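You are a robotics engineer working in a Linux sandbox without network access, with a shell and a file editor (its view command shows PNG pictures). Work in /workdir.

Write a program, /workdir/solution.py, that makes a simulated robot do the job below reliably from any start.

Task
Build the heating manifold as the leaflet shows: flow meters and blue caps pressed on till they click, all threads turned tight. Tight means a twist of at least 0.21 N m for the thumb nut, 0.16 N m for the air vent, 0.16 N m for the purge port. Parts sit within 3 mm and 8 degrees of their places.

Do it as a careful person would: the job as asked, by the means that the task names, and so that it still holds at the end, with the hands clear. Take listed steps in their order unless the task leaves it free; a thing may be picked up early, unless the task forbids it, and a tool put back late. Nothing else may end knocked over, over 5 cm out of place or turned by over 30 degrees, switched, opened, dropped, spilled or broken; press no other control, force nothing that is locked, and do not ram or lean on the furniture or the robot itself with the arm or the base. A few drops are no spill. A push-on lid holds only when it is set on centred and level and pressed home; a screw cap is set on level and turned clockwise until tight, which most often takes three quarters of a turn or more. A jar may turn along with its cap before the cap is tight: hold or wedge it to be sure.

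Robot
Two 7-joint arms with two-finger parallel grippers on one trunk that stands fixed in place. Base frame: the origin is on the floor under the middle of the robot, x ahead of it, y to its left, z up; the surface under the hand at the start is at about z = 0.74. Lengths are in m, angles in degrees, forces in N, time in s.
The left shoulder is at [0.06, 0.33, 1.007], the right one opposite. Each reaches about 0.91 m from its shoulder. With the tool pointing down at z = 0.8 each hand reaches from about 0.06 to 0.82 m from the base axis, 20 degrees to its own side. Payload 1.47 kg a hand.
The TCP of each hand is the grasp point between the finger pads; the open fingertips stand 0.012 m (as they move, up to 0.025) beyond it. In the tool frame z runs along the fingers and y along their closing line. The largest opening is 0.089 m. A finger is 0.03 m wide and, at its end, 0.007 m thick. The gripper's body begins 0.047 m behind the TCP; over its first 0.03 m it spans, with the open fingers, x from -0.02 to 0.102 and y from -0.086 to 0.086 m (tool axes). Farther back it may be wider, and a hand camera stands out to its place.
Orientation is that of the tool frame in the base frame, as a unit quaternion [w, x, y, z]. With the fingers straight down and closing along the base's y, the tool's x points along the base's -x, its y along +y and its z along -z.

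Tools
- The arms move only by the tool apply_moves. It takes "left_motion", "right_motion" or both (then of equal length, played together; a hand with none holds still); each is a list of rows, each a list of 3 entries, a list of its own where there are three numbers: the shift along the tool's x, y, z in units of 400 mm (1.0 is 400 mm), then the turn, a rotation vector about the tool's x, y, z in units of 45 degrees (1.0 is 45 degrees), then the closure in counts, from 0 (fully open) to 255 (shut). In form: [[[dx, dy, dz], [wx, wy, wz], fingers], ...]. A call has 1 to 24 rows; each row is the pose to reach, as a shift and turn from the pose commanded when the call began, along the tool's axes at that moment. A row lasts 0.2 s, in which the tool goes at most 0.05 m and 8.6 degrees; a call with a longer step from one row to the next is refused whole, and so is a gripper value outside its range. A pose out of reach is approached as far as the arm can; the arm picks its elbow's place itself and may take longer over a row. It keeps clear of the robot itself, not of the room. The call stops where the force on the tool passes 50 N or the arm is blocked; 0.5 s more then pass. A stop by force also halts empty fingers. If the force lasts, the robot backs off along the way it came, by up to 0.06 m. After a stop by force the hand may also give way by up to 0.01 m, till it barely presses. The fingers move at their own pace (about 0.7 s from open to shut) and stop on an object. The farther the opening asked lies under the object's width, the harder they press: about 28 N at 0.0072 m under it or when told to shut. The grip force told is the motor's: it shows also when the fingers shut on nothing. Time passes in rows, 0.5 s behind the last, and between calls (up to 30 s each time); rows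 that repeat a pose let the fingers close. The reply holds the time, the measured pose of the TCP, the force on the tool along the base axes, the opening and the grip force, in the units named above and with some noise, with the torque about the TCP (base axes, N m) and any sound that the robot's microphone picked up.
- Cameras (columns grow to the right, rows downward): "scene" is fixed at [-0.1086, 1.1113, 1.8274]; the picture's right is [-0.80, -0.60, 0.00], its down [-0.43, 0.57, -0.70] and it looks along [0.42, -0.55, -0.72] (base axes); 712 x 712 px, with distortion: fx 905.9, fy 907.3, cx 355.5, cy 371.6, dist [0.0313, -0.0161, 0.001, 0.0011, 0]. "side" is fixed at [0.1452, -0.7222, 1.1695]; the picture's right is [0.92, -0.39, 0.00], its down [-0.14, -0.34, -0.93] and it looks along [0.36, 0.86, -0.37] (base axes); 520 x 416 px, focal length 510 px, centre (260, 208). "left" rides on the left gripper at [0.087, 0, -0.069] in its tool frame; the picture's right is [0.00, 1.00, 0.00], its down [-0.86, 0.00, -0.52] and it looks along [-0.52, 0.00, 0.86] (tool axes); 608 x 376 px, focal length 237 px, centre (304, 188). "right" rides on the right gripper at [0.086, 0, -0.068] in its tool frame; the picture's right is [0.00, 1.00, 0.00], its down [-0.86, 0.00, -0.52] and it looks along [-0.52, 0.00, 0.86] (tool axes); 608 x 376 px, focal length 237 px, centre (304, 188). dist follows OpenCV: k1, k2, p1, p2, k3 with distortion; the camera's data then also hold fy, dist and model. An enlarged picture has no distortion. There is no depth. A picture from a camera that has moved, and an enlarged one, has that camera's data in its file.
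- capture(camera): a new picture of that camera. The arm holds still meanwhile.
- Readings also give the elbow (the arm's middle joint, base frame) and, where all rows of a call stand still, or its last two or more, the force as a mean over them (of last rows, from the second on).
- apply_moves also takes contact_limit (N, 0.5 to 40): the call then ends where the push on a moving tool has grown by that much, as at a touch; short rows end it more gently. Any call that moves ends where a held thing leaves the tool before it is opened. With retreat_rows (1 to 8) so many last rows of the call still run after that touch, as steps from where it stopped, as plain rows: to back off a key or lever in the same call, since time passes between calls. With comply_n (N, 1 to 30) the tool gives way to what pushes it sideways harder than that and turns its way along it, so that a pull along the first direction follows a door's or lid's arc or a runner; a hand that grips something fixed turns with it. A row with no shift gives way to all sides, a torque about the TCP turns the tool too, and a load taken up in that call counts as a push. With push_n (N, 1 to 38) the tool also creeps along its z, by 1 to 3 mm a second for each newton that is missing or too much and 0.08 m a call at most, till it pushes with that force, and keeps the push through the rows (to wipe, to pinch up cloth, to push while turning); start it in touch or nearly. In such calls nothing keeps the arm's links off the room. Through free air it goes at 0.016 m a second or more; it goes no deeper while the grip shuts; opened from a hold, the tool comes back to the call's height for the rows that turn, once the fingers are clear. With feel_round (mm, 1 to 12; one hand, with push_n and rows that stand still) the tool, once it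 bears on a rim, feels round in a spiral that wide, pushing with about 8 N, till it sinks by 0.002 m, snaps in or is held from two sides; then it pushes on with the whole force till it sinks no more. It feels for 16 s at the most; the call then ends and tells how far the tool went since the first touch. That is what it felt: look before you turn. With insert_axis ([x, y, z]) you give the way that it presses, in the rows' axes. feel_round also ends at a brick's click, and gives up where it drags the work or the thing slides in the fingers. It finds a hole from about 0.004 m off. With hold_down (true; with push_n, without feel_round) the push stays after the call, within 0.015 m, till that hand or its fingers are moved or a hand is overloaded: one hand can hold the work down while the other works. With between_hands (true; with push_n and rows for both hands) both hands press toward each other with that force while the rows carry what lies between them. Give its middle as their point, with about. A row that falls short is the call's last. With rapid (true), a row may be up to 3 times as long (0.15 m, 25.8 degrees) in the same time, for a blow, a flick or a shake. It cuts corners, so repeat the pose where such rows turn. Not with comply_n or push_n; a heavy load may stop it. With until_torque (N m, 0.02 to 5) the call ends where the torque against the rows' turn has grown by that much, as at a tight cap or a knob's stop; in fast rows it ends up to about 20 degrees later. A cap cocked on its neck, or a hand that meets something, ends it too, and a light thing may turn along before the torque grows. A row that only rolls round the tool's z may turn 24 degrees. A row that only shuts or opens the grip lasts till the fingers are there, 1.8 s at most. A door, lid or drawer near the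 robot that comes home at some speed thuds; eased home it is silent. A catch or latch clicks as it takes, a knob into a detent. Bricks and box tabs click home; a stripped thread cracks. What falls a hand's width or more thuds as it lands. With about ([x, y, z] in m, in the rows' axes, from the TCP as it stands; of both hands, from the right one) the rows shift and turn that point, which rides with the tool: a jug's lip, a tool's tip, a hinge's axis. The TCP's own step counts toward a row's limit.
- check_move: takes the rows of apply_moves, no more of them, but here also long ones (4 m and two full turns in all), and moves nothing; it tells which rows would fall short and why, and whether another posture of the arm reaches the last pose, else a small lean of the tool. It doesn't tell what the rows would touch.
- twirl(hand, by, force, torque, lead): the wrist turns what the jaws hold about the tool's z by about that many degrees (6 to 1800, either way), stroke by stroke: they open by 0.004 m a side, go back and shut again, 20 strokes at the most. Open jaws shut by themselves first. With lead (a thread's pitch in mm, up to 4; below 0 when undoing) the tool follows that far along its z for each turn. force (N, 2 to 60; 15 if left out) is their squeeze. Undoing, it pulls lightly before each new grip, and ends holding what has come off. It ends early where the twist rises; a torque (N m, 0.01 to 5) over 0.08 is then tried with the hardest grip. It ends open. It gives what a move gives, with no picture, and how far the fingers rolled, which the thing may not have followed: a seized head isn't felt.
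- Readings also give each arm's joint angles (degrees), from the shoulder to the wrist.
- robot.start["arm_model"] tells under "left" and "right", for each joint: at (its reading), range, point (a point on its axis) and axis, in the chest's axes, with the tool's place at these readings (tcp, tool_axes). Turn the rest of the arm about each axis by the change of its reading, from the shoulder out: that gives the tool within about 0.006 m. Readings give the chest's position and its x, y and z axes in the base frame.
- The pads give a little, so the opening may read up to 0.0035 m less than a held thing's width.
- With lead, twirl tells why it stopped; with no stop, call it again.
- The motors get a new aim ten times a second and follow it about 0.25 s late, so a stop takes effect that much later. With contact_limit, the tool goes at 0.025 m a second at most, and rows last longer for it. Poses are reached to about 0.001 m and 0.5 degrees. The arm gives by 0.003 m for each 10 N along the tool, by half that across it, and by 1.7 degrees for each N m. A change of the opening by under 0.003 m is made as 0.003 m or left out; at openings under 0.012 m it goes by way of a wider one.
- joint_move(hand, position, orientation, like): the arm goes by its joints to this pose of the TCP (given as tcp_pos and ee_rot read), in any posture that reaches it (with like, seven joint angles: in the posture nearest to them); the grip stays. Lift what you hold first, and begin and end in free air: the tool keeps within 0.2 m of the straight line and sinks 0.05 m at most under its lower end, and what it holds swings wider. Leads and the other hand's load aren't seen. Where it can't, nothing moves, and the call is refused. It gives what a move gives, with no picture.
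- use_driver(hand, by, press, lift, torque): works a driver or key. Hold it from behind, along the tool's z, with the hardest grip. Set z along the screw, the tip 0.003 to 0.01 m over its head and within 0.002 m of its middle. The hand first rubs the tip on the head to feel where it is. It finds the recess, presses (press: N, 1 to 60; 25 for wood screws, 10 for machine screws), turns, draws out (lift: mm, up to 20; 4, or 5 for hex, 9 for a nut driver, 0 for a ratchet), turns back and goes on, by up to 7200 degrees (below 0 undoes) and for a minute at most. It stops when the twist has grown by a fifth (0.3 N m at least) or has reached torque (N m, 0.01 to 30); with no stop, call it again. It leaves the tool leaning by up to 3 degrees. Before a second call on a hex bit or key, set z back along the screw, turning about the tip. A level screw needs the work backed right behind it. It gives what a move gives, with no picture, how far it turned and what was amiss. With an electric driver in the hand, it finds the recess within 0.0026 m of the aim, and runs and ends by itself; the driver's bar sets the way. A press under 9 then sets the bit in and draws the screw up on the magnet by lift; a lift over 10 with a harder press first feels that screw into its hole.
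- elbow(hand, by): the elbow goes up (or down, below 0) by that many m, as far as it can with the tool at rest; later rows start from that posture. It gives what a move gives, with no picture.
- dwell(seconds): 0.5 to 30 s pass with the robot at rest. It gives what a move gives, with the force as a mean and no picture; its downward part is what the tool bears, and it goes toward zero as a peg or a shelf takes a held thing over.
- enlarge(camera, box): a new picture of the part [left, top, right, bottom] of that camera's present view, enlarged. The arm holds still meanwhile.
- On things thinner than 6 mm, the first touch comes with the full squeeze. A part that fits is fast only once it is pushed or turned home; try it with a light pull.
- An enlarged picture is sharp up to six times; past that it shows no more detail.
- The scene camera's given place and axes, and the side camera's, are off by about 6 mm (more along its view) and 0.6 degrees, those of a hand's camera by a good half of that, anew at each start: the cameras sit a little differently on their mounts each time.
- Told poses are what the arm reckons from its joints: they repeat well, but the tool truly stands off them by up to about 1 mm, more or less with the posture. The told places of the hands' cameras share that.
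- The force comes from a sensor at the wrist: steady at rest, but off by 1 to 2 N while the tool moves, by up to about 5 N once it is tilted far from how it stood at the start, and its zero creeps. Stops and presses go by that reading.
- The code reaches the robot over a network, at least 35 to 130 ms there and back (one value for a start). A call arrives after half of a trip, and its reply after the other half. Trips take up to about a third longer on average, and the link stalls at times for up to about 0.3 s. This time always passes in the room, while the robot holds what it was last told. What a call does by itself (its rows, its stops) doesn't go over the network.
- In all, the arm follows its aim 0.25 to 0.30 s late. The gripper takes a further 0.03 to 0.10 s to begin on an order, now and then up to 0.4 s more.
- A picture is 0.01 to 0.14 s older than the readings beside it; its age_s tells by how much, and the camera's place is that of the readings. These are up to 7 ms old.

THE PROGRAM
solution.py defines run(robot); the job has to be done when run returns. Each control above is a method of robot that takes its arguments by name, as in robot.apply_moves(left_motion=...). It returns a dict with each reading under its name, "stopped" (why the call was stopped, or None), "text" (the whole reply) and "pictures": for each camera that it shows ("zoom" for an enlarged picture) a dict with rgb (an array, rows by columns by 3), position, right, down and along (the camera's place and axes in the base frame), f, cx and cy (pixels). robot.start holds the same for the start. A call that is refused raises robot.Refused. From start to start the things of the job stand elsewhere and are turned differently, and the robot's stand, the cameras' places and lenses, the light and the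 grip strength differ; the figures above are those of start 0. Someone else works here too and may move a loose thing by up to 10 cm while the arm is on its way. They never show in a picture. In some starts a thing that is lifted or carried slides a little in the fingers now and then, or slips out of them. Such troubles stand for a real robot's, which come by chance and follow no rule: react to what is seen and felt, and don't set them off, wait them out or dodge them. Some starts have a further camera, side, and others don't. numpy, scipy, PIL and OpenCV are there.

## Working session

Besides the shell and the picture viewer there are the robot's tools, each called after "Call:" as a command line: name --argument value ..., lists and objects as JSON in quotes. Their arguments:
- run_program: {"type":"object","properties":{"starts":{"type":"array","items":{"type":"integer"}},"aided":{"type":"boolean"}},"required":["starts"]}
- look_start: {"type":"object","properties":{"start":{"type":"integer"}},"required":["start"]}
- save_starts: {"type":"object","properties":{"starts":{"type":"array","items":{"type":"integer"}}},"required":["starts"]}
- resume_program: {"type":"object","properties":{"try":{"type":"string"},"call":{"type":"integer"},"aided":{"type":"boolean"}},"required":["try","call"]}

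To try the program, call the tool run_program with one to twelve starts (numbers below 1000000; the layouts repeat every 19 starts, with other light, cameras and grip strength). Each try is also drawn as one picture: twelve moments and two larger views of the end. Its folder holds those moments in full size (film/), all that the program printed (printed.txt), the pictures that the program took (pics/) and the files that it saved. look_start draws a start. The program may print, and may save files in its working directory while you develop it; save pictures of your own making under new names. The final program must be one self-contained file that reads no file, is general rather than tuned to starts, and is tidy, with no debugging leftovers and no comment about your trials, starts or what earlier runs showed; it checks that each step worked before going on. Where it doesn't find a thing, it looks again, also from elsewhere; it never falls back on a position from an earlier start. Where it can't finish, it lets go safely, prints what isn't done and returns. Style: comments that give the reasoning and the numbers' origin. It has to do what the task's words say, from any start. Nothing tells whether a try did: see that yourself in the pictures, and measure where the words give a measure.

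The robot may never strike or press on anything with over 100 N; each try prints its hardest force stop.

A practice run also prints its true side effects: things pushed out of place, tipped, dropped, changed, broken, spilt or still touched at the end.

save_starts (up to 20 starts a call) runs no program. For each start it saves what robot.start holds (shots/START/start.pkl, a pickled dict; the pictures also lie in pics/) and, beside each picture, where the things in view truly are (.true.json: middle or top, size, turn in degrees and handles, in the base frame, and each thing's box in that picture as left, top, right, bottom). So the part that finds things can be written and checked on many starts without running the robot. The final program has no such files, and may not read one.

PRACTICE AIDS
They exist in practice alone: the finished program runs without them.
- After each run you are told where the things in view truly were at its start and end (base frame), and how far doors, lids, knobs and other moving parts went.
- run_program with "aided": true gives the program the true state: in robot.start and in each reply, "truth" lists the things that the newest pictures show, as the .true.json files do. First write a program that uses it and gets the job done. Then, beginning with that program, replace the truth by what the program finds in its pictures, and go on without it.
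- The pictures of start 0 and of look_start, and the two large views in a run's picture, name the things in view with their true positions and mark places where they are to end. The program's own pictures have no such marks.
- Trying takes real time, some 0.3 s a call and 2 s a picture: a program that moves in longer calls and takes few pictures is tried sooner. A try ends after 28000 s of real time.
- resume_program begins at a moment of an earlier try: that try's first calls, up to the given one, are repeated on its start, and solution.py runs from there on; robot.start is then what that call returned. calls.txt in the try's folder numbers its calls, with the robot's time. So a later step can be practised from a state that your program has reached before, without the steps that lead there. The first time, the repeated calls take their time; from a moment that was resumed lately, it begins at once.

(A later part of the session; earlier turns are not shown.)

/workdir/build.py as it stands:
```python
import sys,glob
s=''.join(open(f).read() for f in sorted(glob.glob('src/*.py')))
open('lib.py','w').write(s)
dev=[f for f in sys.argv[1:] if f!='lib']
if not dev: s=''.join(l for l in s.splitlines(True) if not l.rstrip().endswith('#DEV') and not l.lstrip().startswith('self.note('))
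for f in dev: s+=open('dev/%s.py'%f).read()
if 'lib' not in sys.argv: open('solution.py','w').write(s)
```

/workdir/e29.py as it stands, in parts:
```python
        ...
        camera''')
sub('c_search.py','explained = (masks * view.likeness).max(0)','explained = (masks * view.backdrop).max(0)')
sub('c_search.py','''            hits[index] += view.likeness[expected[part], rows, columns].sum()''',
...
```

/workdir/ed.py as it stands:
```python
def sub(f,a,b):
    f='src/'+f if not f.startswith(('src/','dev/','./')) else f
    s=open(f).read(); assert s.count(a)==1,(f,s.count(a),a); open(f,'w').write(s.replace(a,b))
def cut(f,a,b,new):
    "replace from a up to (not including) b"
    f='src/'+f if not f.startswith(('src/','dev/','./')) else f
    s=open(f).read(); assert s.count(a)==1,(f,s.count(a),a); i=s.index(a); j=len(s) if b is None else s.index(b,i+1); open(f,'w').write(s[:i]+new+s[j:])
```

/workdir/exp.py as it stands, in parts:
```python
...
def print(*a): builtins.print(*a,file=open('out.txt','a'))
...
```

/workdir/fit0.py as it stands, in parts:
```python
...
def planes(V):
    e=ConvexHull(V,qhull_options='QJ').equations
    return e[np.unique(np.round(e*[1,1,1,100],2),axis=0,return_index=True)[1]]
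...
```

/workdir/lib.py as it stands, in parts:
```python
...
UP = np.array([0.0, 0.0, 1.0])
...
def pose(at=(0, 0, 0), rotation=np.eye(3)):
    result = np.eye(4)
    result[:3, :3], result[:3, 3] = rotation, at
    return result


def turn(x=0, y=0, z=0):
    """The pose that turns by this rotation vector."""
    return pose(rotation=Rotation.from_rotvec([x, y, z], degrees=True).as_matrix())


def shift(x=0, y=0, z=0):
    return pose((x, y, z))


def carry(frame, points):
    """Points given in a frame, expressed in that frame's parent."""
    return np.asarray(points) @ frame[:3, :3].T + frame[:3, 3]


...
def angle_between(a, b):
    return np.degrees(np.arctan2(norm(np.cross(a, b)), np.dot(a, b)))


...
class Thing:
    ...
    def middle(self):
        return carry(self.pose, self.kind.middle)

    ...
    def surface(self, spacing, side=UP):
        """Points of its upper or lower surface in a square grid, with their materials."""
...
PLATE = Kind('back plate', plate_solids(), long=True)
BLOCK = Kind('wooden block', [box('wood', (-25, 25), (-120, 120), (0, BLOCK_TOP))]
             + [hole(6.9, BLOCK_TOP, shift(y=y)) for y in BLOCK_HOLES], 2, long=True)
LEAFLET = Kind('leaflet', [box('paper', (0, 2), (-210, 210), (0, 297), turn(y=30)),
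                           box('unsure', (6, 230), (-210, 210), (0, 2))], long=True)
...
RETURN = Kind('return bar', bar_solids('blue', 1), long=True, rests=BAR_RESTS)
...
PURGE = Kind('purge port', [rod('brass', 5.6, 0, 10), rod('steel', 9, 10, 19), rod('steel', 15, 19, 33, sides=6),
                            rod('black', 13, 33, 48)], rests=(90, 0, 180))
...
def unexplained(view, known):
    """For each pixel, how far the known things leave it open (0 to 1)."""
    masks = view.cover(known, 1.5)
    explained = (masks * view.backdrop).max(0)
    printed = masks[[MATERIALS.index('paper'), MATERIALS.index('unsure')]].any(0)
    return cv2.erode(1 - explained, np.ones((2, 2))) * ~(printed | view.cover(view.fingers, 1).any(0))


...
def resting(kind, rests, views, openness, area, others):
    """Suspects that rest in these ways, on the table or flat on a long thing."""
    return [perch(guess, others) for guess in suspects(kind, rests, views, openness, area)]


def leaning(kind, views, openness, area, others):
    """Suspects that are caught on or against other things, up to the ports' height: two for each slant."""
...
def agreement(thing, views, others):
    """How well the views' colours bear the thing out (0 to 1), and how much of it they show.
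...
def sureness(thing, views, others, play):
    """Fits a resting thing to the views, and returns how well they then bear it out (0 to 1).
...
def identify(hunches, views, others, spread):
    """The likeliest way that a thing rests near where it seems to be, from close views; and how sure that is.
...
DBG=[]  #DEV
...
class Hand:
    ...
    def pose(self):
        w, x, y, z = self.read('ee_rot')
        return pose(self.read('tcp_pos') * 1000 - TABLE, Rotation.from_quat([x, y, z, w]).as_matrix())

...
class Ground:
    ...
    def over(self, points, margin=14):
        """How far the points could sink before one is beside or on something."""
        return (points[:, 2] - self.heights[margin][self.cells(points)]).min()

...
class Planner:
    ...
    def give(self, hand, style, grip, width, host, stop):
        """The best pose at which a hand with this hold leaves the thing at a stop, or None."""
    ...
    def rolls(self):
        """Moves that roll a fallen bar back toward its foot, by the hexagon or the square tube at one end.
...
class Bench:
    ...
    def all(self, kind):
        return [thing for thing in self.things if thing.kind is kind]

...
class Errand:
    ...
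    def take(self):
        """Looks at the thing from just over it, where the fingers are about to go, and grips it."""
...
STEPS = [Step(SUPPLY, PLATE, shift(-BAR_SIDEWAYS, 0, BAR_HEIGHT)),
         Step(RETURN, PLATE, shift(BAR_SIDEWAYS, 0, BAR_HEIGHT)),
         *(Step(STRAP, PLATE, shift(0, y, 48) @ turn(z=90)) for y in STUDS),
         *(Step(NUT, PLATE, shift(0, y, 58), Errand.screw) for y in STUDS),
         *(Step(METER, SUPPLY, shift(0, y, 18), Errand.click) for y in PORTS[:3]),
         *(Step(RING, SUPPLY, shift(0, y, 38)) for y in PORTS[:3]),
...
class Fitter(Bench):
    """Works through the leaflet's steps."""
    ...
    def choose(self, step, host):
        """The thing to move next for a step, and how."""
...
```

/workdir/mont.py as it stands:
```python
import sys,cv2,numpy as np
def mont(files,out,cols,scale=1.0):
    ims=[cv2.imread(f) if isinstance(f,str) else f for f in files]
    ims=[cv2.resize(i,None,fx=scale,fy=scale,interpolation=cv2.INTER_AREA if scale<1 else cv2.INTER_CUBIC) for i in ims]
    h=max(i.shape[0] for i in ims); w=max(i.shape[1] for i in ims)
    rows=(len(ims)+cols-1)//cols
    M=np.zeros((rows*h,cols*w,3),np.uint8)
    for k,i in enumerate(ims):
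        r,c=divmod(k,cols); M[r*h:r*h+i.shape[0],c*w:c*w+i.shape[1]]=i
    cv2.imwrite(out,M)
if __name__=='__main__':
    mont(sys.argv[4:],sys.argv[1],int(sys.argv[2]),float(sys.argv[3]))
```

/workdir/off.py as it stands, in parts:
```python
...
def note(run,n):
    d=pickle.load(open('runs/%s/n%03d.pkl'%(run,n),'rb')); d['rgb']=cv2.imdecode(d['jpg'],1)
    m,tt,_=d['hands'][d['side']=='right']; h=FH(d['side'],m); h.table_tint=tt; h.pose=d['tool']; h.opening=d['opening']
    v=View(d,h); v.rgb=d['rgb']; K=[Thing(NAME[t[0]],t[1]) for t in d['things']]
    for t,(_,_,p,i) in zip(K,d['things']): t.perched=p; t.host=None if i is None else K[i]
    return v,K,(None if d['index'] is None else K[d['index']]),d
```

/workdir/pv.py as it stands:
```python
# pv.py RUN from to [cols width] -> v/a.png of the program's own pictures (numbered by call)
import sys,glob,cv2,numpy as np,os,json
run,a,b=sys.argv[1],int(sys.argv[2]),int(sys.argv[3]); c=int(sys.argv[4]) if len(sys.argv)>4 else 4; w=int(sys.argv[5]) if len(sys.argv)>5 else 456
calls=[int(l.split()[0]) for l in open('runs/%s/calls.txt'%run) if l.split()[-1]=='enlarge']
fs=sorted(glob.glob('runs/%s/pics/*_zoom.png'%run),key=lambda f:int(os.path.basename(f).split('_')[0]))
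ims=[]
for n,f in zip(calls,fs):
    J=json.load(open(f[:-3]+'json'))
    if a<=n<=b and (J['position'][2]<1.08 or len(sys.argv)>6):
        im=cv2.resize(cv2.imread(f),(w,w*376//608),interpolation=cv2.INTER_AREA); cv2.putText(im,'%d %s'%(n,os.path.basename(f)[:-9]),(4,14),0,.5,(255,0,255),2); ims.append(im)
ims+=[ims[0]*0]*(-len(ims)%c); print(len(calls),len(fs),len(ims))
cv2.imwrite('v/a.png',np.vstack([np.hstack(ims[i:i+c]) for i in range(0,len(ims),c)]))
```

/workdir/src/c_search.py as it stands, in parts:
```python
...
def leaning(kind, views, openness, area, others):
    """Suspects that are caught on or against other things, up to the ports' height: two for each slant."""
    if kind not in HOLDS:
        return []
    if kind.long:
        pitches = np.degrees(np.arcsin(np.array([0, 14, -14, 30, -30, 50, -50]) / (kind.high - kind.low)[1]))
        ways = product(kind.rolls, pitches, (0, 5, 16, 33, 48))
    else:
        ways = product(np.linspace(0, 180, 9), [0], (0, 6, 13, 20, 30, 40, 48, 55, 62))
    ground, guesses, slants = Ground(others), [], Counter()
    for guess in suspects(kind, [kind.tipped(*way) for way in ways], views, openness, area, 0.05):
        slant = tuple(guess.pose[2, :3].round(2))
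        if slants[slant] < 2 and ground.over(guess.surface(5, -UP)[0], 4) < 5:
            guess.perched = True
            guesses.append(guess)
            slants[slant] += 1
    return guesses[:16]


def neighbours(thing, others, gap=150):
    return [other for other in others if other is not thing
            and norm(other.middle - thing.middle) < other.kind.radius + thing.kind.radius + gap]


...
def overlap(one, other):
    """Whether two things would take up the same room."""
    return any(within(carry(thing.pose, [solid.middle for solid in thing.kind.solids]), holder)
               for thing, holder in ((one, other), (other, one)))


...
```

```bash
cd /workdir; (timeout 560 python3 t56.py 055_start121 034_start2028 034_start2003 043_start102 043_start109 048_start3056 > t56a.txt 2>&1 &) ; timeout 560 python3 t56.py 034_start1 034_start2010 033_start42 043_start110 043_start107 043_start104 033_start43 > t56b.txt 2>&1; sleep 3; cat t56a.txt t56b.txt
```

```text
055_start121 | port | 020 | 40 | 0.31 d30.2 a130 | 0.13 d61.4 a138
055_start121 | port | 031 | 42 | 0.31 d29.6 a132 | 0.16 d54.9 a146
055_start121 | port | 042 | 26 | 0.31 d28.6 a115 | 0.13 d54.6 a143
034_start2028 | strap | 031 | 3 | 0.51 d0.0 a  0 | 0.57 d0.0 a  0
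034_start2028 | strap | 047 | 0 | 0.59 d0.0 a  0 | 0.59 d0.0 a  0
034_start2028 | nut | 071 | 0 | 0.77 d0.0 a  0 | 0.77 d0.0 a  0
034_start2028 | nut | 083 | 180 | 0.78 d0.0 a  0 | 0.78 d0.0 a  0
034_start2028 | nut | 089 | 0 | 0.77 d0.0 a  0 | 0.77 d0.0 a  0
034_start2028 | meter | 129 | 94 | 0.70 d0.0 a  0 | 0.71 d0.0 a  0
034_start2028 | meter | 171 | 94 | 0.72 d0.0 a  0 | 0.72 d0.0 a  0
034_start2028 | ring | 191 | 177 | 0.37 d0.1 a  1 | 0.61 d0.1 a  1
034_start2028 | ring | 207 | 0 | 0.75 d0.0 a  0 | 0.75 d0.0 a  0
034_start2028 | ring | 229 | 0 | 0.00 d25.5 a  0 | 0.00 d25.5 a  0
034_start2028 | ring | 241 | 12 | 0.36 d1.0 a  9 | 0.55 d1.1 a  4
034_start2028 | ring | 251 | 177 | 0.35 d0.0 a  0 | 0.61 d0.1 a  1
034_start2028 | ring | 293 | 177 | 0.36 d0.1 a  0 | 0.62 d0.1 a  0
034_start2028 | ring | 327 | 3 | 0.36 d0.2 a  2 | 0.62 d0.1 a  2
034_start2028 | ring | 337 | 4 | 0.35 d0.1 a  0 | 0.60 d0.0 a  1
034_start2028 | ring | 371 | 4 | 0.35 d0.5 a  3 | 0.60 d0.5 a  3
034_start2028 | ring | 381 | 3 | 0.27 d0.1 a  0 | 0.62 d0.1 a  1
034_start2003 | strap | 031 | 0 | 0.54 d0.0 a  0 | 0.54 d0.0 a  0
034_start2003 | strap | 051 | 0 | 0.57 d0.0 a  0 | 0.57 d0.0 a  0
034_start2003 | meter | 087 | 94 | 0.67 d0.0 a  0 | 0.67 d0.0 a  0
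034_start2003 | meter | 107 | 94 | 0.64 d0.1 a  0 | 0.64 d0.1 a  0
034_start2003 | meter | 120 | 94 | 0.70 d0.0 a  0 | 0.70 d0.0 a  0
034_start2003 | insert | 172 | 90 | 0.69 d0.0 a  0 | 0.69 d0.0 a  0
034_start2003 | insert | 184 | 74 | 0.70 d0.0 a  0 | 0.70 d0.0 a  0
034_start2003 | cap | 208 | 90 | 0.67 d0.0 a  0 | 0.67 d0.0 a  0
034_start2003 | cap | 228 | 0 | 0.72 d0.0 a  0 | 0.72 d0.0 a  0
043_start102 | insert | 027 | 0 | 0.73 d0.0 a  0 | 0.73 d0.0 a  0
043_start102 | meter | 074 | 94 | 0.66 d0.0 a  0 | 0.66 d0.0 a  0
043_start102 | ring | 115 | 0 | 0.75 d0.0 a  0 | 0.75 d0.0 a  0
043_start109 | meter | 059 | 94 | 0.73 d0.0 a  0 | 0.73 d0.0 a  0
043_start109 | ring | 091 | 0 | 0.76 d0.1 a  0 | 0.76 d0.1 a  0
043_start109 | insert | 126 | 74 | 0.71 d0.0 a  0 | 0.71 d0.0 a  0
043_start109 | insert | 140 | 0 | 0.73 d0.0 a  0 | 0.73 d0.0 a  0
048_start3056 | meter | 035 | 94 | 0.69 d0.0 a  0 | 0.69 d0.0 a  0
048_start3056 | strap | 037 | 0 | 0.55 d0.0 a  0 | 0.55 d0.0 a  0
048_start3056 | cap | 118 | 90 | 0.69 d0.0 a  0 | 0.69 d0.0 a  0
048_start3056 | cap | 144 | 0 | 0.71 d0.0 a  0 | 0.71 d0.0 a  0
048_start3056 | vent | 178 | 90 | 0.60 d0.0 a  0 | 0.60 d0.0 a  0
034_start1 | insert | 027 | 0 | 0.72 d0.0 a  0 | 0.72 d0.0 a  0
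034_start1 | nut | 061 | 0 | 0.74 d0.0 a  0 | 0.74 d0.0 a  0
034_start1 | meter | 089 | 94 | 0.70 d0.0 a  0 | 0.70 d0.0 a  0
034_start1 | meter | 101 | 94 | 0.68 d0.0 a  0 | 0.68 d0.0 a  0
034_start1 | ring | 138 | 0 | 0.74 d0.0 a  0 | 0.74 d0.0 a  0
034_start1 | insert | 158 | 74 | 0.69 d0.0 a  0 | 0.69 d0.0 a  0
034_start1 | insert | 178 | 90 | 0.69 d0.0 a  0 | 0.69 d0.0 a  0
034_start1 | cap | 206 | 2 | 0.48 d0.3 a  1 | 0.62 d0.3 a  1
034_start1 | cap | 217 | 43 | 0.45 d0.0 a  1 | 0.57 d0.1 a  1
034_start1 | cap | 228 | 90 | 0.70 d0.0 a  0 | 0.70 d0.0 a  0
034_start1 | cap | 238 | 90 | 0.67 d0.0 a  0 | 0.67 d0.0 a  0
034_start1 | cap | 244 | 0 | 0.67 d0.0 a  0 | 0.67 d0.0 a  0
034_start1 | port | 264 | 90 | 0.49 d0.0 a  0 | 0.49 d0.0 a  0
034_start2010 | nut | 039 | 0 | 0.76 d0.0 a  0 | 0.76 d0.0 a  0
034_start2010 | nut | 051 | 180 | 0.70 d0.0 a  0 | 0.75 d0.0 a  0
034_start2010 | nut | 061 | 0 | 0.76 d0.0 a  0 | 0.76 d0.0 a  0
034_start2010 | ring | 106 | 0 | 0.76 d0.0 a  0 | 0.76 d0.0 a  0
034_start2010 | ring | 118 | 0 | 0.76 d0.0 a  0 | 0.76 d0.0 a  0
034_start2010 | insert | 158 | 74 | 0.68 d0.0 a  0 | 0.68 d0.0 a  0
034_start2010 | port | 178 | 90 | 0.48 d0.0 a  0 | 0.48 d0.0 a  0
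034_start2010 | insert | 188 | 0 | 0.70 d0.0 a  0 | 0.72 d0.0 a  0
034_start2010 | cap | 208 | 0 | 0.71 d0.0 a  0 | 0.71 d0.0 a  0
034_start2010 | cap | 224 | 0 | 0.72 d0.0 a  0 | 0.74 d0.0 a  0
034_start2010 | vent | 250 | 90 | 0.61 d0.0 a  0 | 0.62 d0.0 a  0
033_start42 | strap | 040 | 111 | 0.00 d43.1 a 69 | 0.00 d43.1 a 69
033_start42 | strap | 046 | 90 | 0.29 d15.4 a 15 | 0.29 d15.4 a 15
033_start42 | strap | 057 | 90 | 0.39 d16.9 a  0 | 0.39 d16.9 a  0
033_start42 | strap | 063 | 90 | 0.34 d0.0 a  0 | 0.34 d0.0 a  0
033_start42 | strap | 069 | 90 | 0.37 d0.0 a  0 | 0.37 d0.0 a  0
033_start42 | strap | 075 | 90 | 0.39 d0.0 a  0 | 0.39 d0.0 a  0
033_start42 | strap | 087 | 0 | 0.48 d0.0 a  0 | 0.48 d0.0 a  0
033_start42 | strap | 141 | 48 | 0.50 d8.0 a 23 | 0.50 d8.0 a 23
043_start110 | ring | 079 | 0 | 0.74 d0.0 a  0 | 0.74 d0.0 a  0
043_start110 | insert | 103 | 0 | 0.73 d0.0 a  0 | 0.73 d0.0 a  0
043_start110 | vent | 150 | 87 | 0.60 d0.3 a  0 | 0.62 d0.3 a  0
043_start107 | meter | 059 | 94 | 0.73 d0.0 a  0 | 0.73 d0.0 a  0
043_start107 | vent | 133 | 90 | 0.34 d0.2 a  1 | 0.34 d0.2 a  1
043_start104 | nut | 042 | 0 | 0.76 d0.0 a  0 | 0.76 d0.0 a  0
043_start104 | vent | 145 | 90 | 0.56 d0.0 a  0 | 0.56 d0.0 a  0
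033_start43 | ring | 030 | 0 | 0.51 d0.0 a  0 | 0.51 d0.0 a  0
033_start43 | bar | 036 | 7 | 0.41 d0.1 a  0 | 0.41 d0.1 a  0
033_start43 | ring | 047 | 0 | 0.76 d0.0 a  0 | 0.76 d0.0 a  0
033_start43 | nut | 049 | 0 | 0.65 d0.0 a  0 | 0.68 d0.0 a  0
033_start43 | vent | 051 | 90 | 0.53 d0.1 a  0 | 0.53 d0.1 a  0
033_start43 | strap | 087 | 0 | 0.66 d0.0 a  0 | 0.66 d0.0 a  0
033_start43 | strap | 098 | 0 | 0.50 d0.0 a  0 | 0.50 d0.0 a  0
033_start43 | strap | 109 | 0 | 0.51 d0.2 a  5 | 0.51 d0.2 a  5
033_start43 | strap | 126 | 0 | 0.70 d0.0 a  0 | 0.70 d0.0 a  0
033_start43 | strap | 138 | 0 | 0.51 d0.0 a  1 | 0.51 d0.0 a  1
033_start43 | meter | 166 | 94 | 0.68 d0.0 a  0 | 0.68 d0.0 a  0
033_start43 | meter | 185 | 94 | 0.68 d0.0 a  0 | 0.68 d0.0 a  0
033_start43 | ring | 225 | 0 | 0.75 d0.0 a  0 | 0.75 d0.0 a  0
033_start43 | insert | 254 | 90 | 0.00 d25.9 a 90 | 0.00 d25.9 a 90
033_start43 | insert | 266 | 143 | 0.73 d0.7 a  3 | 0.73 d0.7 a  3
033_start43 | insert | 272 | 90 | 0.65 d0.0 a  0 | 0.65 d0.0 a  0
033_start43 | insert | 292 | 91 | 0.64 d0.1 a  1 | 0.64 d0.1 a  1
033_start43 | insert | 294 | 0 | 0.67 d0.0 a  0 | 0.67 d0.0 a  0
033_start43 | insert | 298 | 90 | 0.66 d0.0 a  0 | 0.66 d0.0 a  0
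```

```bash
cd /workdir && cat > t61.py <<'E'
# which parts in the gap can the planner get at?
from off import *
import pickle
run='055_start121'
(a,K,t,d),(b,_,_,_)=note(run,20),note(run,21)
class R: pass
S=pickle.load(open(glob.glob('shots/*/start.pkl')[0],'rb')); r=R(); r.start=S; r.Refused=KeyError
F=Fitter(r); F.spots=d['spots']; F.examine=lambda *a,**k:True; F.note=lambda *a:None
plate=[k for k in K if k.kind is PLATE][0]; base=[k for k in K if k.kind in(BLOCK,LEAFLET,PLATE)]
def build(n):
    T=list(base)
    for s in STEPS[:n]:
        host=[k for k in T if k.kind is s.host][0]; x=Thing(s.kind,host.pose@s.seat); x.host=host; x.step=s; T.append(x)
    return T
def ok(th,T):
    pts=np.vstack([th.corners,th.surface(3,-UP)[0],th.surface(3)[0]])
    for o in T:
        p=carry(inv(o.pose),pts)
        if any((p@s.planes[:,:3].T+s.planes[:,3]).max(1).min()<-.3 for s in o.kind.solids): return False
    return True
def test(n,th):
    F.things=build(n)+[th]; step=STEPS[n]; t0=time.time()
    try: x,m=F.choose(step,F.all(step.host)[0]); return ('rough' if m.rough else 'ok')+' %.0f'%m.cost
    except Trouble as e: return 'NONE'
if __name__=='__main__':
  if sys.argv[1]=='0':
    others=[k for k in K if k is not t]
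    print(identify([Thing(PURGE,shift(420,140)@PURGE.rests[0])],[a,b],others,45)[0],DBG)
    th=Thing(PURGE,shift(402.5,151,5.5)@PURGE.rests[2]); th.perched=True
    F.things=others+[th]; x,m=F.choose(STEPS[-2],F.all(RETURN)[0]); print(m.rough,m.cost,m.width,m.take.opening,m.take.tool,m.stop,m.give.tool)
  else:
    rng=np.random.default_rng(int(sys.argv[1]))
    for n in map(int,sys.argv[2:]):
        kind=STEPS[n].kind; T=build(n); y0=STEPS[n].seat[1,3]
        for i in range(10):
            while True:
                j=rng.integers(len(kind.rolls)); x,y,yaw=rng.uniform(-26,26),np.clip(y0+rng.normal()*35,-135,135),rng.uniform(0,360)
                th=Thing(kind,plate.pose@shift(x,y,4.5)@turn(z=yaw)@kind.rests[j]); th.perched=True
                if ok(th,T): break
            print(kind.name,kind.rolls[j],'%.0f %.0f yaw %.0f'%(x,y,yaw),test(n,th),flush=True)
E
time python3 t61.py 0
```

```text
0.2820736993287187 [(np.float64(0.2820736993287187), 160, 22, True, False), (np.float64(0.27865622433298864), 102, 86, True, False), (np.float64(0.16853489698057195), 133, 20, True, False), (np.float64(0.14457286263570818), 63, 173, True, False)]
True 24.843396163266565 28.977774788672093 35.97777478867209 [[  0.71  -0.7   -0.12 405.53]
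 [ -0.71  -0.7   -0.12 154.03]
 [ -0.     0.17  -0.98  70.29]
 [  0.     0.     0.     1.  ]] [[ -1.   0.   0. 280.]
 [  0.   1.   0. 460.]
 [ -0.   0.  -1.  48.]
 [  0.   0.   0.   1.]] [[  0.87   0.5   -0.   281.43]
 [  0.5   -0.87  -0.   457.52]
 [ -0.     0.    -1.    66.79]
 [  0.     0.     0.     1.  ]]
real	0m5.294s
user	0m4.978s
sys	0m0.123s
```

```bash
cd /workdir && cat > t62.py <<'E'
from off import *
run='055_start121'
(a,K,t,d),(b,_,_,_)=note(run,20),note(run,21)
others=[k for k in K if k is not t]; views=[a,b]
area=np.array([420,140])+np.array([[-45],[45]]); op=[unexplained(v,others) for v in views]
for name,G in (('rest',resting(PURGE,PURGE.rests,views,op,area,others)),('lean',leaning(PURGE,views,op,area,others))):
    for g in G:
        m=g.middle.copy(); an=angle_between(g.axis,UP); ag=agreement(g,views,others)[0]
        print(name,m,round(an),'%.2f'%ag,'->','%.2f'%sureness(g,views,others,6),g.middle,round(angle_between(g.axis,UP)))
cv2.imwrite('v/a.png',np.hstack([(o*255).astype(np.uint8) for o in op]))
E
python3 t62.py
```

```text
lean [445. 125.  54.] 180 0.20 -> 0.10 [449.42 120.49  53.69] 161
lean [432.5 132.5  44. ] 180 0.23 -> 0.10 [425.74 134.12  39.77] 170
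lean [410.   152.5   33.11] 158 0.51 -> 0.17 [417.33 153.11  32.41] 133
lean [452.5  125.    61.09] 112 0.20 -> 0.14 [447.06 126.57  62.01] 114
lean [407.5  152.5   27.11] 158 0.49 -> 0.28 [407.24 150.81  24.94] 160
lean [445.   127.5   56.08] 135 0.27 -> 0.14 [445.43 127.16  61.04] 120
lean [450.   112.5   51.09] 112 0.25 -> 0.16 [443.3 111.2  47.2] 106
lean [402.5  160.    14.31] 68 0.32 -> 0.14 [413.11 161.11  23.9 ] 53
lean [450.   115.    52.99] 90 0.19 -> 0.13 [448.88 114.24  62.49] 84
lean [395.   160.    18.99] 90 0.41 -> 0.28 [395.94 157.43  20.44] 102
lean [407.5  160.    20.31] 68 0.31 -> 0.13 [413.01 161.34  24.29] 54
lean [450.   172.5   39.08] 135 0.15 -> 0.07 [452.33 177.99  39.01] 123
lean [447.5 145.   82.9] 45 0.15 -> 0.09 [446.51 144.94  80.08] 50
lean [457.5 135.   60.9] 45 0.12 -> 0.06 [455.84 141.86  60.05] 41
```

View /workdir/v/a.png

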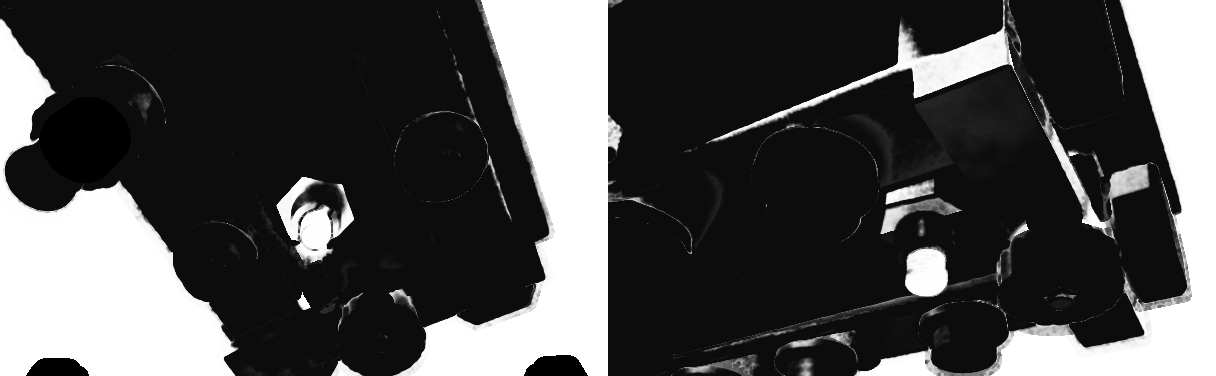

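```bash
cd /workdir && cat > e30.py <<'E'
from ed import *
sub('c_search.py','''        if slants[slant] < 2 and ground.over(guess.surface(5, -UP)[0], 4) < 5:
''','''        if (slants[slant] < 2 and ground.over(guess.surface(5, -UP)[0], 4) < 5
                and not any(overlap(guess, other) for other in neighbours(guess, others, 0))):
''')
E
python3 e30.py; time python3 t62.py
```

```text
lean [420. 140.  37.] 180 0.24 -> 0.12 [421.13 141.17  34.82] 161
lean [402.5 152.5  30. ] 180 0.59 -> 0.47 [403.11 151.51  32.12] 180
lean [410.   152.5   33.11] 158 0.51 -> 0.17 [417.33 153.11  32.41] 133
lean [452.5  125.    61.09] 112 0.20 -> 0.14 [447.06 126.57  62.01] 114
lean [407.5  152.5   27.11] 158 0.49 -> 0.28 [407.24 150.81  24.94] 160
lean [395.   160.    18.99] 90 0.41 -> 0.28 [395.94 157.43  20.44] 102
lean [407.5  160.    20.31] 68 0.31 -> 0.13 [413.01 161.34  24.29] 54
lean [412.5  157.5   27.31] 68 0.34 -> 0.13 [415.3  159.96  26.32] 56
lean [455.   125.    67.99] 90 0.15 -> 0.09 [451.82 126.27  67.72] 75
lean [455.   130.    69.09] 112 0.16 -> 0.12 [447.96 132.17  65.21] 118
lean [407.5  160.    26.08] 135 0.35 -> 0.21 [411.7  157.8   29.51] 138
lean [447.5 145.   82.9] 45 0.15 -> 0.09 [446.51 144.94  80.08] 50
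lean [410.   155.    32.08] 135 0.46 -> 0.16 [419.46 153.44  35.61] 101
real	0m2.846s
user	0m2.906s
sys	0m0.079s
```

```bash
cd /workdir; python3 build.py lib; (timeout 500 python3 t61.py 1 4 7 10 13 > t61a.txt 2>&1 &) ; timeout 500 python3 t61.py 2 5 8 16 18 19 > t61b.txt 2>&1; sleep 20; paste t61a.txt t61b.txt | column -t -s$'\t'
```

```text
bash: column: command not found
```

```bash
cd /workdir && cat t61a.txt t61b.txt
```

```text
thumb nut 90 2 97 yaw 284 NONE
thumb nut 0 -4 44 yaw 228 rough 5
thumb nut 0 2 92 yaw 359 NONE
thumb nut 0 -6 98 yaw 239 NONE
thumb nut 180 12 91 yaw 141 NONE
thumb nut 90 -11 82 yaw 159 NONE
thumb nut 90 -11 99 yaw 90 NONE
thumb nut 180 9 82 yaw 57 NONE
thumb nut 90 -3 97 yaw 343 NONE
thumb nut 90 -11 66 yaw 267 rough 7
flow meter 0 -2 33 yaw 114 ok 6
flow meter 0 -4 8 yaw 334 ok 6
flow meter 0 9 -2 yaw 59 rough 2
flow meter 0 3 92 yaw 153 rough 11
flow meter 0 4 24 yaw 301 ok 6
flow meter 0 -6 20 yaw 223 ok 9
flow meter 0 4 8 yaw 19 ok 6
flow meter 0 -15 26 yaw 354 rough 3
flow meter 0 4 -2 yaw 96 ok 6
flow meter 94 -11 63 yaw 269 NONE
lock ring 0 7 47 yaw 88 rough 9
lock ring 0 1 -8 yaw 195 rough 4
lock ring 0 -15 13 yaw 100 rough 11
lock ring 90 1 2 yaw 63 rough 4
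lock ring 90 -1 30 yaw 224 rough 4
lock ring 90 7 31 yaw 243 rough 5
lock ring 90 -8 46 yaw 154 rough 6
lock ring 90 -7 -12 yaw 292 rough 5
lock ring 90 6 30 yaw 36 rough 5
lock ring 0 -1 24 yaw 138 rough 5
valve insert 140 -5 4 yaw 293 rough 5
valve insert 140 -2 26 yaw 103 rough 4
valve insert 140 11 56 yaw 116 rough 6
valve insert 140 -5 100 yaw 351 NONE
valve insert 74 -15 -50 yaw 262 rough 27
valve insert 90 -4 5 yaw 111 rough 5
valve insert 90 1 25 yaw 141 rough 7
valve insert 74 -1 9 yaw 231 rough 4
valve insert 74 -6 23 yaw 200 rough 7
valve insert 74 -4 6 yaw 308 rough 5
thumb nut 0 5 -83 yaw 68 NONE
thumb nut 0 9 -97 yaw 232 NONE
thumb nut 90 1 -92 yaw 310 NONE
thumb nut 180 1 -76 yaw 36 rough 25
thumb nut 180 14 -57 yaw 67 rough 8
thumb nut 90 -11 -50 yaw 1 rough 5
thumb nut 0 -4 -81 yaw 356 NONE
thumb nut 180 -3 -94 yaw 322 NONE
thumb nut 0 -3 -96 yaw 124 NONE
thumb nut 90 -1 -71 yaw 280 rough 5
flow meter 94 -8 -65 yaw 88 NONE
flow meter 180 -1 -79 yaw 277 rough 4
flow meter 94 -9 -35 yaw 263 rough 26
flow meter 180 6 -27 yaw 109 ok 9
flow meter 94 6 -27 yaw 246 rough 8
flow meter 94 7 -16 yaw 70 rough 24
flow meter 0 4 5 yaw 197 ok 6
flow meter 0 -5 -32 yaw 117 ok 7
flow meter 180 10 -53 yaw 193 rough 3
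flow meter 0 -9 42 yaw 9 rough 4
valve cap 90 6 31 yaw 98 rough 5
valve cap 90 -1 49 yaw 163 rough 6
valve cap 180 -5 77 yaw 163 rough 11
valve cap 0 -8 -2 yaw 16 rough 6
valve cap 90 8 11 yaw 14 rough 5
valve cap 180 -9 33 yaw 220 rough 5
valve cap 90 -1 2 yaw 2 rough 4
valve cap 180 11 39 yaw 195 rough 7
valve cap 0 -3 3 yaw 100 rough 4
valve cap 180 5 -9 yaw 56 rough 5
purge port 90 -4 -62 yaw 52 rough 12
purge port 180 -1 -47 yaw 11 rough 3
purge port 0 5 -85 yaw 73 rough 25
purge port 90 -2 -59 yaw 40 rough 11
purge port 180 10 -79 yaw 76 rough 10
purge port 180 8 -82 yaw 102 rough 14
purge port 180 -0 -70 yaw 219 rough 4
purge port 0 5 22 yaw 185 ok 10
purge port 0 -0 -48 yaw 194 ok 5
purge port 180 -10 -78 yaw 93 rough 8
air vent 0 -4 -56 yaw 82 ok 6
air vent 0 2 -79 yaw 78 rough 5
air vent 0 11 -12 yaw 44 rough 4
air vent 90 3 6 yaw 106 rough 11
air vent 0 -11 -82 yaw 93 rough 4
air vent 0 7 -87 yaw 292 rough 13
air vent 0 -2 -60 yaw 44 ok 6
air vent 90 -2 -72 yaw 91 NONE
air vent 0 8 -46 yaw 255 rough 4
air vent 0 -0 -85 yaw 318 rough 7
```

```bash
cd /workdir; for n in 112 115 123 119; do echo == $n; cat runs/049_start$n/printed.txt; done; awk '{printf "%s:%s ", $1, substr($4,1,2)} NR>140{exit}' runs/049_start112/calls.txt | fold -w 220; python3 pv.py 049_start112 85 190 4 380
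```

```text
== 112
Looking again: the clamp strap could not be reached.
The manifold is built.
== 115
Looking again: the clamp strap could not be reached.
Looking again: the clamp strap could not be reached.
Looking again: the thumb nut slipped out of the left hand.
The manifold is built.
== 123
Looking again: the purge port does not go in.
The manifold is built.
== 119
Looking again: the clamp strap slipped out of the left hand.
Looking again: the valve cap is not where it was.
Looking again: the right hand did not get where it was sent (out of reach).
The manifold is built.
1:ap 2:ap 3:ap 4:ap 5:ap 6:en 7:ap 8:en 9:ap 10:ap 11:en 12:ap 13:en 14:ap 15:ap 16:en 17:ap 18:en 19:ap 20:ap 21:en 22:ap 23:en 24:ap 25:ap 26:ap 27:en 28:ap 29:en 30:ap 31:ap 32:en 33:ap 34:en 35:ap 36:el 37:ap 38:en 3
9:ap 40:en 41:ap 42:el 43:ap 44:en 45:ap 46:en 47:ap 48:el 49:ap 50:ap 51:ap 52:en 53:ap 54:ap 55:ap 56:ap 57:en 58:ap 59:ap 60:ap 61:en 62:ap 63:dw 64:ap 65:ap 66:ap 67:ap 68:ap 69:ap 70:ap 71:ap 72:ap 73:en 74:ap 75:ap
 76:en 77:ap 78:ap 79:en 80:ap 81:ap 82:ap 83:ap 84:en 85:ap 86:ap 87:ap 88:en 89:ap 90:dw 91:ap 92:ap 93:ap 94:ap 95:ap 96:ap 97:ap 98:ap 99:ap 100:ap 101:en 102:ap 103:ap 104:en 105:ap 106:ap 107:en 108:ap 109:ap 110:a
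p 111:ap 112:en 113:ap 114:ap 115:en 116:ap 117:dw 118:ap 119:ap 120:ap 121:ap 122:ap 123:ap 124:ap 125:ap 126:ap 127:en 128:ap 129:el 130:ap 131:en 132:ap 133:ap 134:ap 135:ap 136:ap 137:ap 138:ap 139:ap 140:en 141:ap 137 137 12
```

View /workdir/v/a.png

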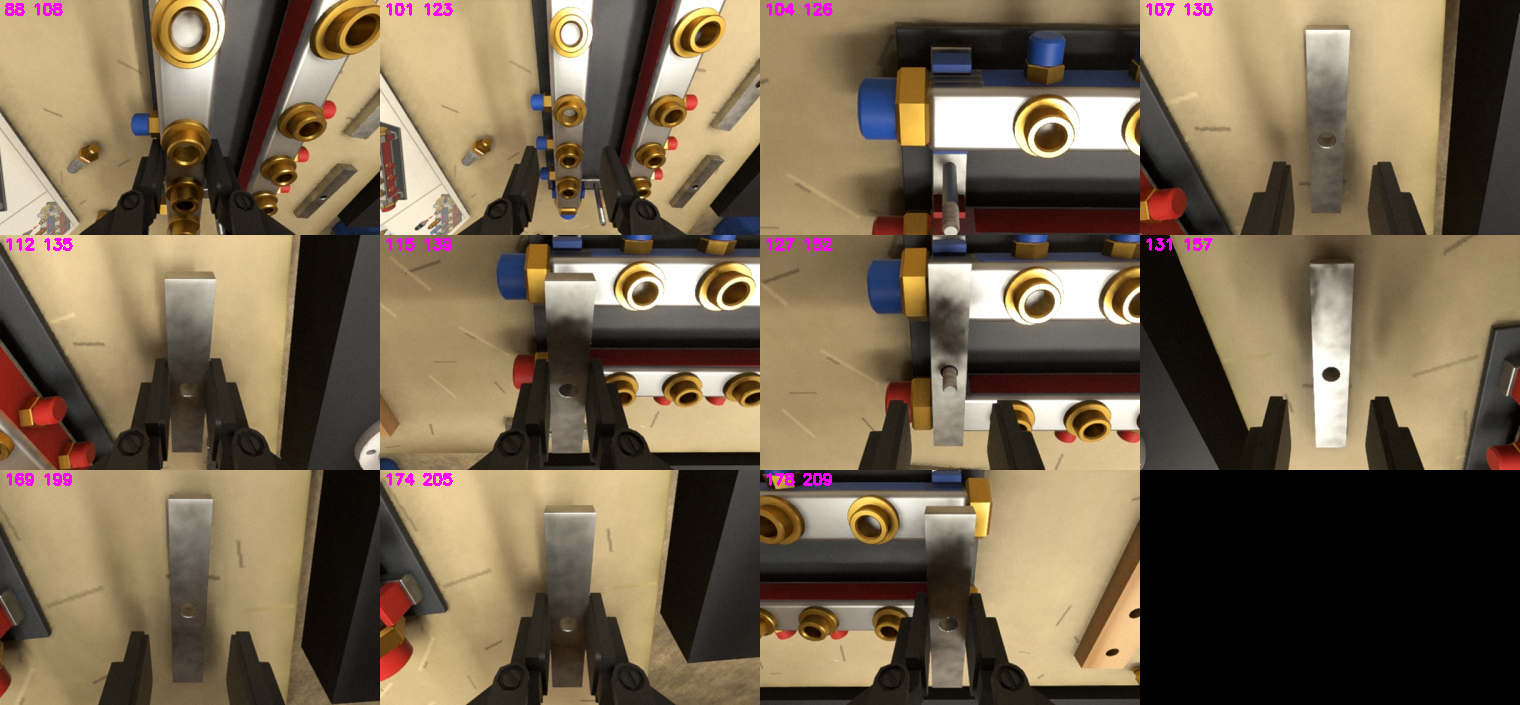

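```bash
cd /workdir && grep -n twirl runs/049_start123/calls.txt | cut -d: -f2 | tr '\n' ';'; python3 pv.py 049_start123 880 1140 5 304
```

```text
175 324.4 s twirl;177 386.8 s twirl;179 424.1 s twirl;204 508.4 s twirl;206 570.5 s twirl;208 616.4 s twirl;1017 1967.5 s twirl;1019 2022.0 s twirl;1108 2225.5 s twirl;1110 2283.1 s twirl;166 166 30
```

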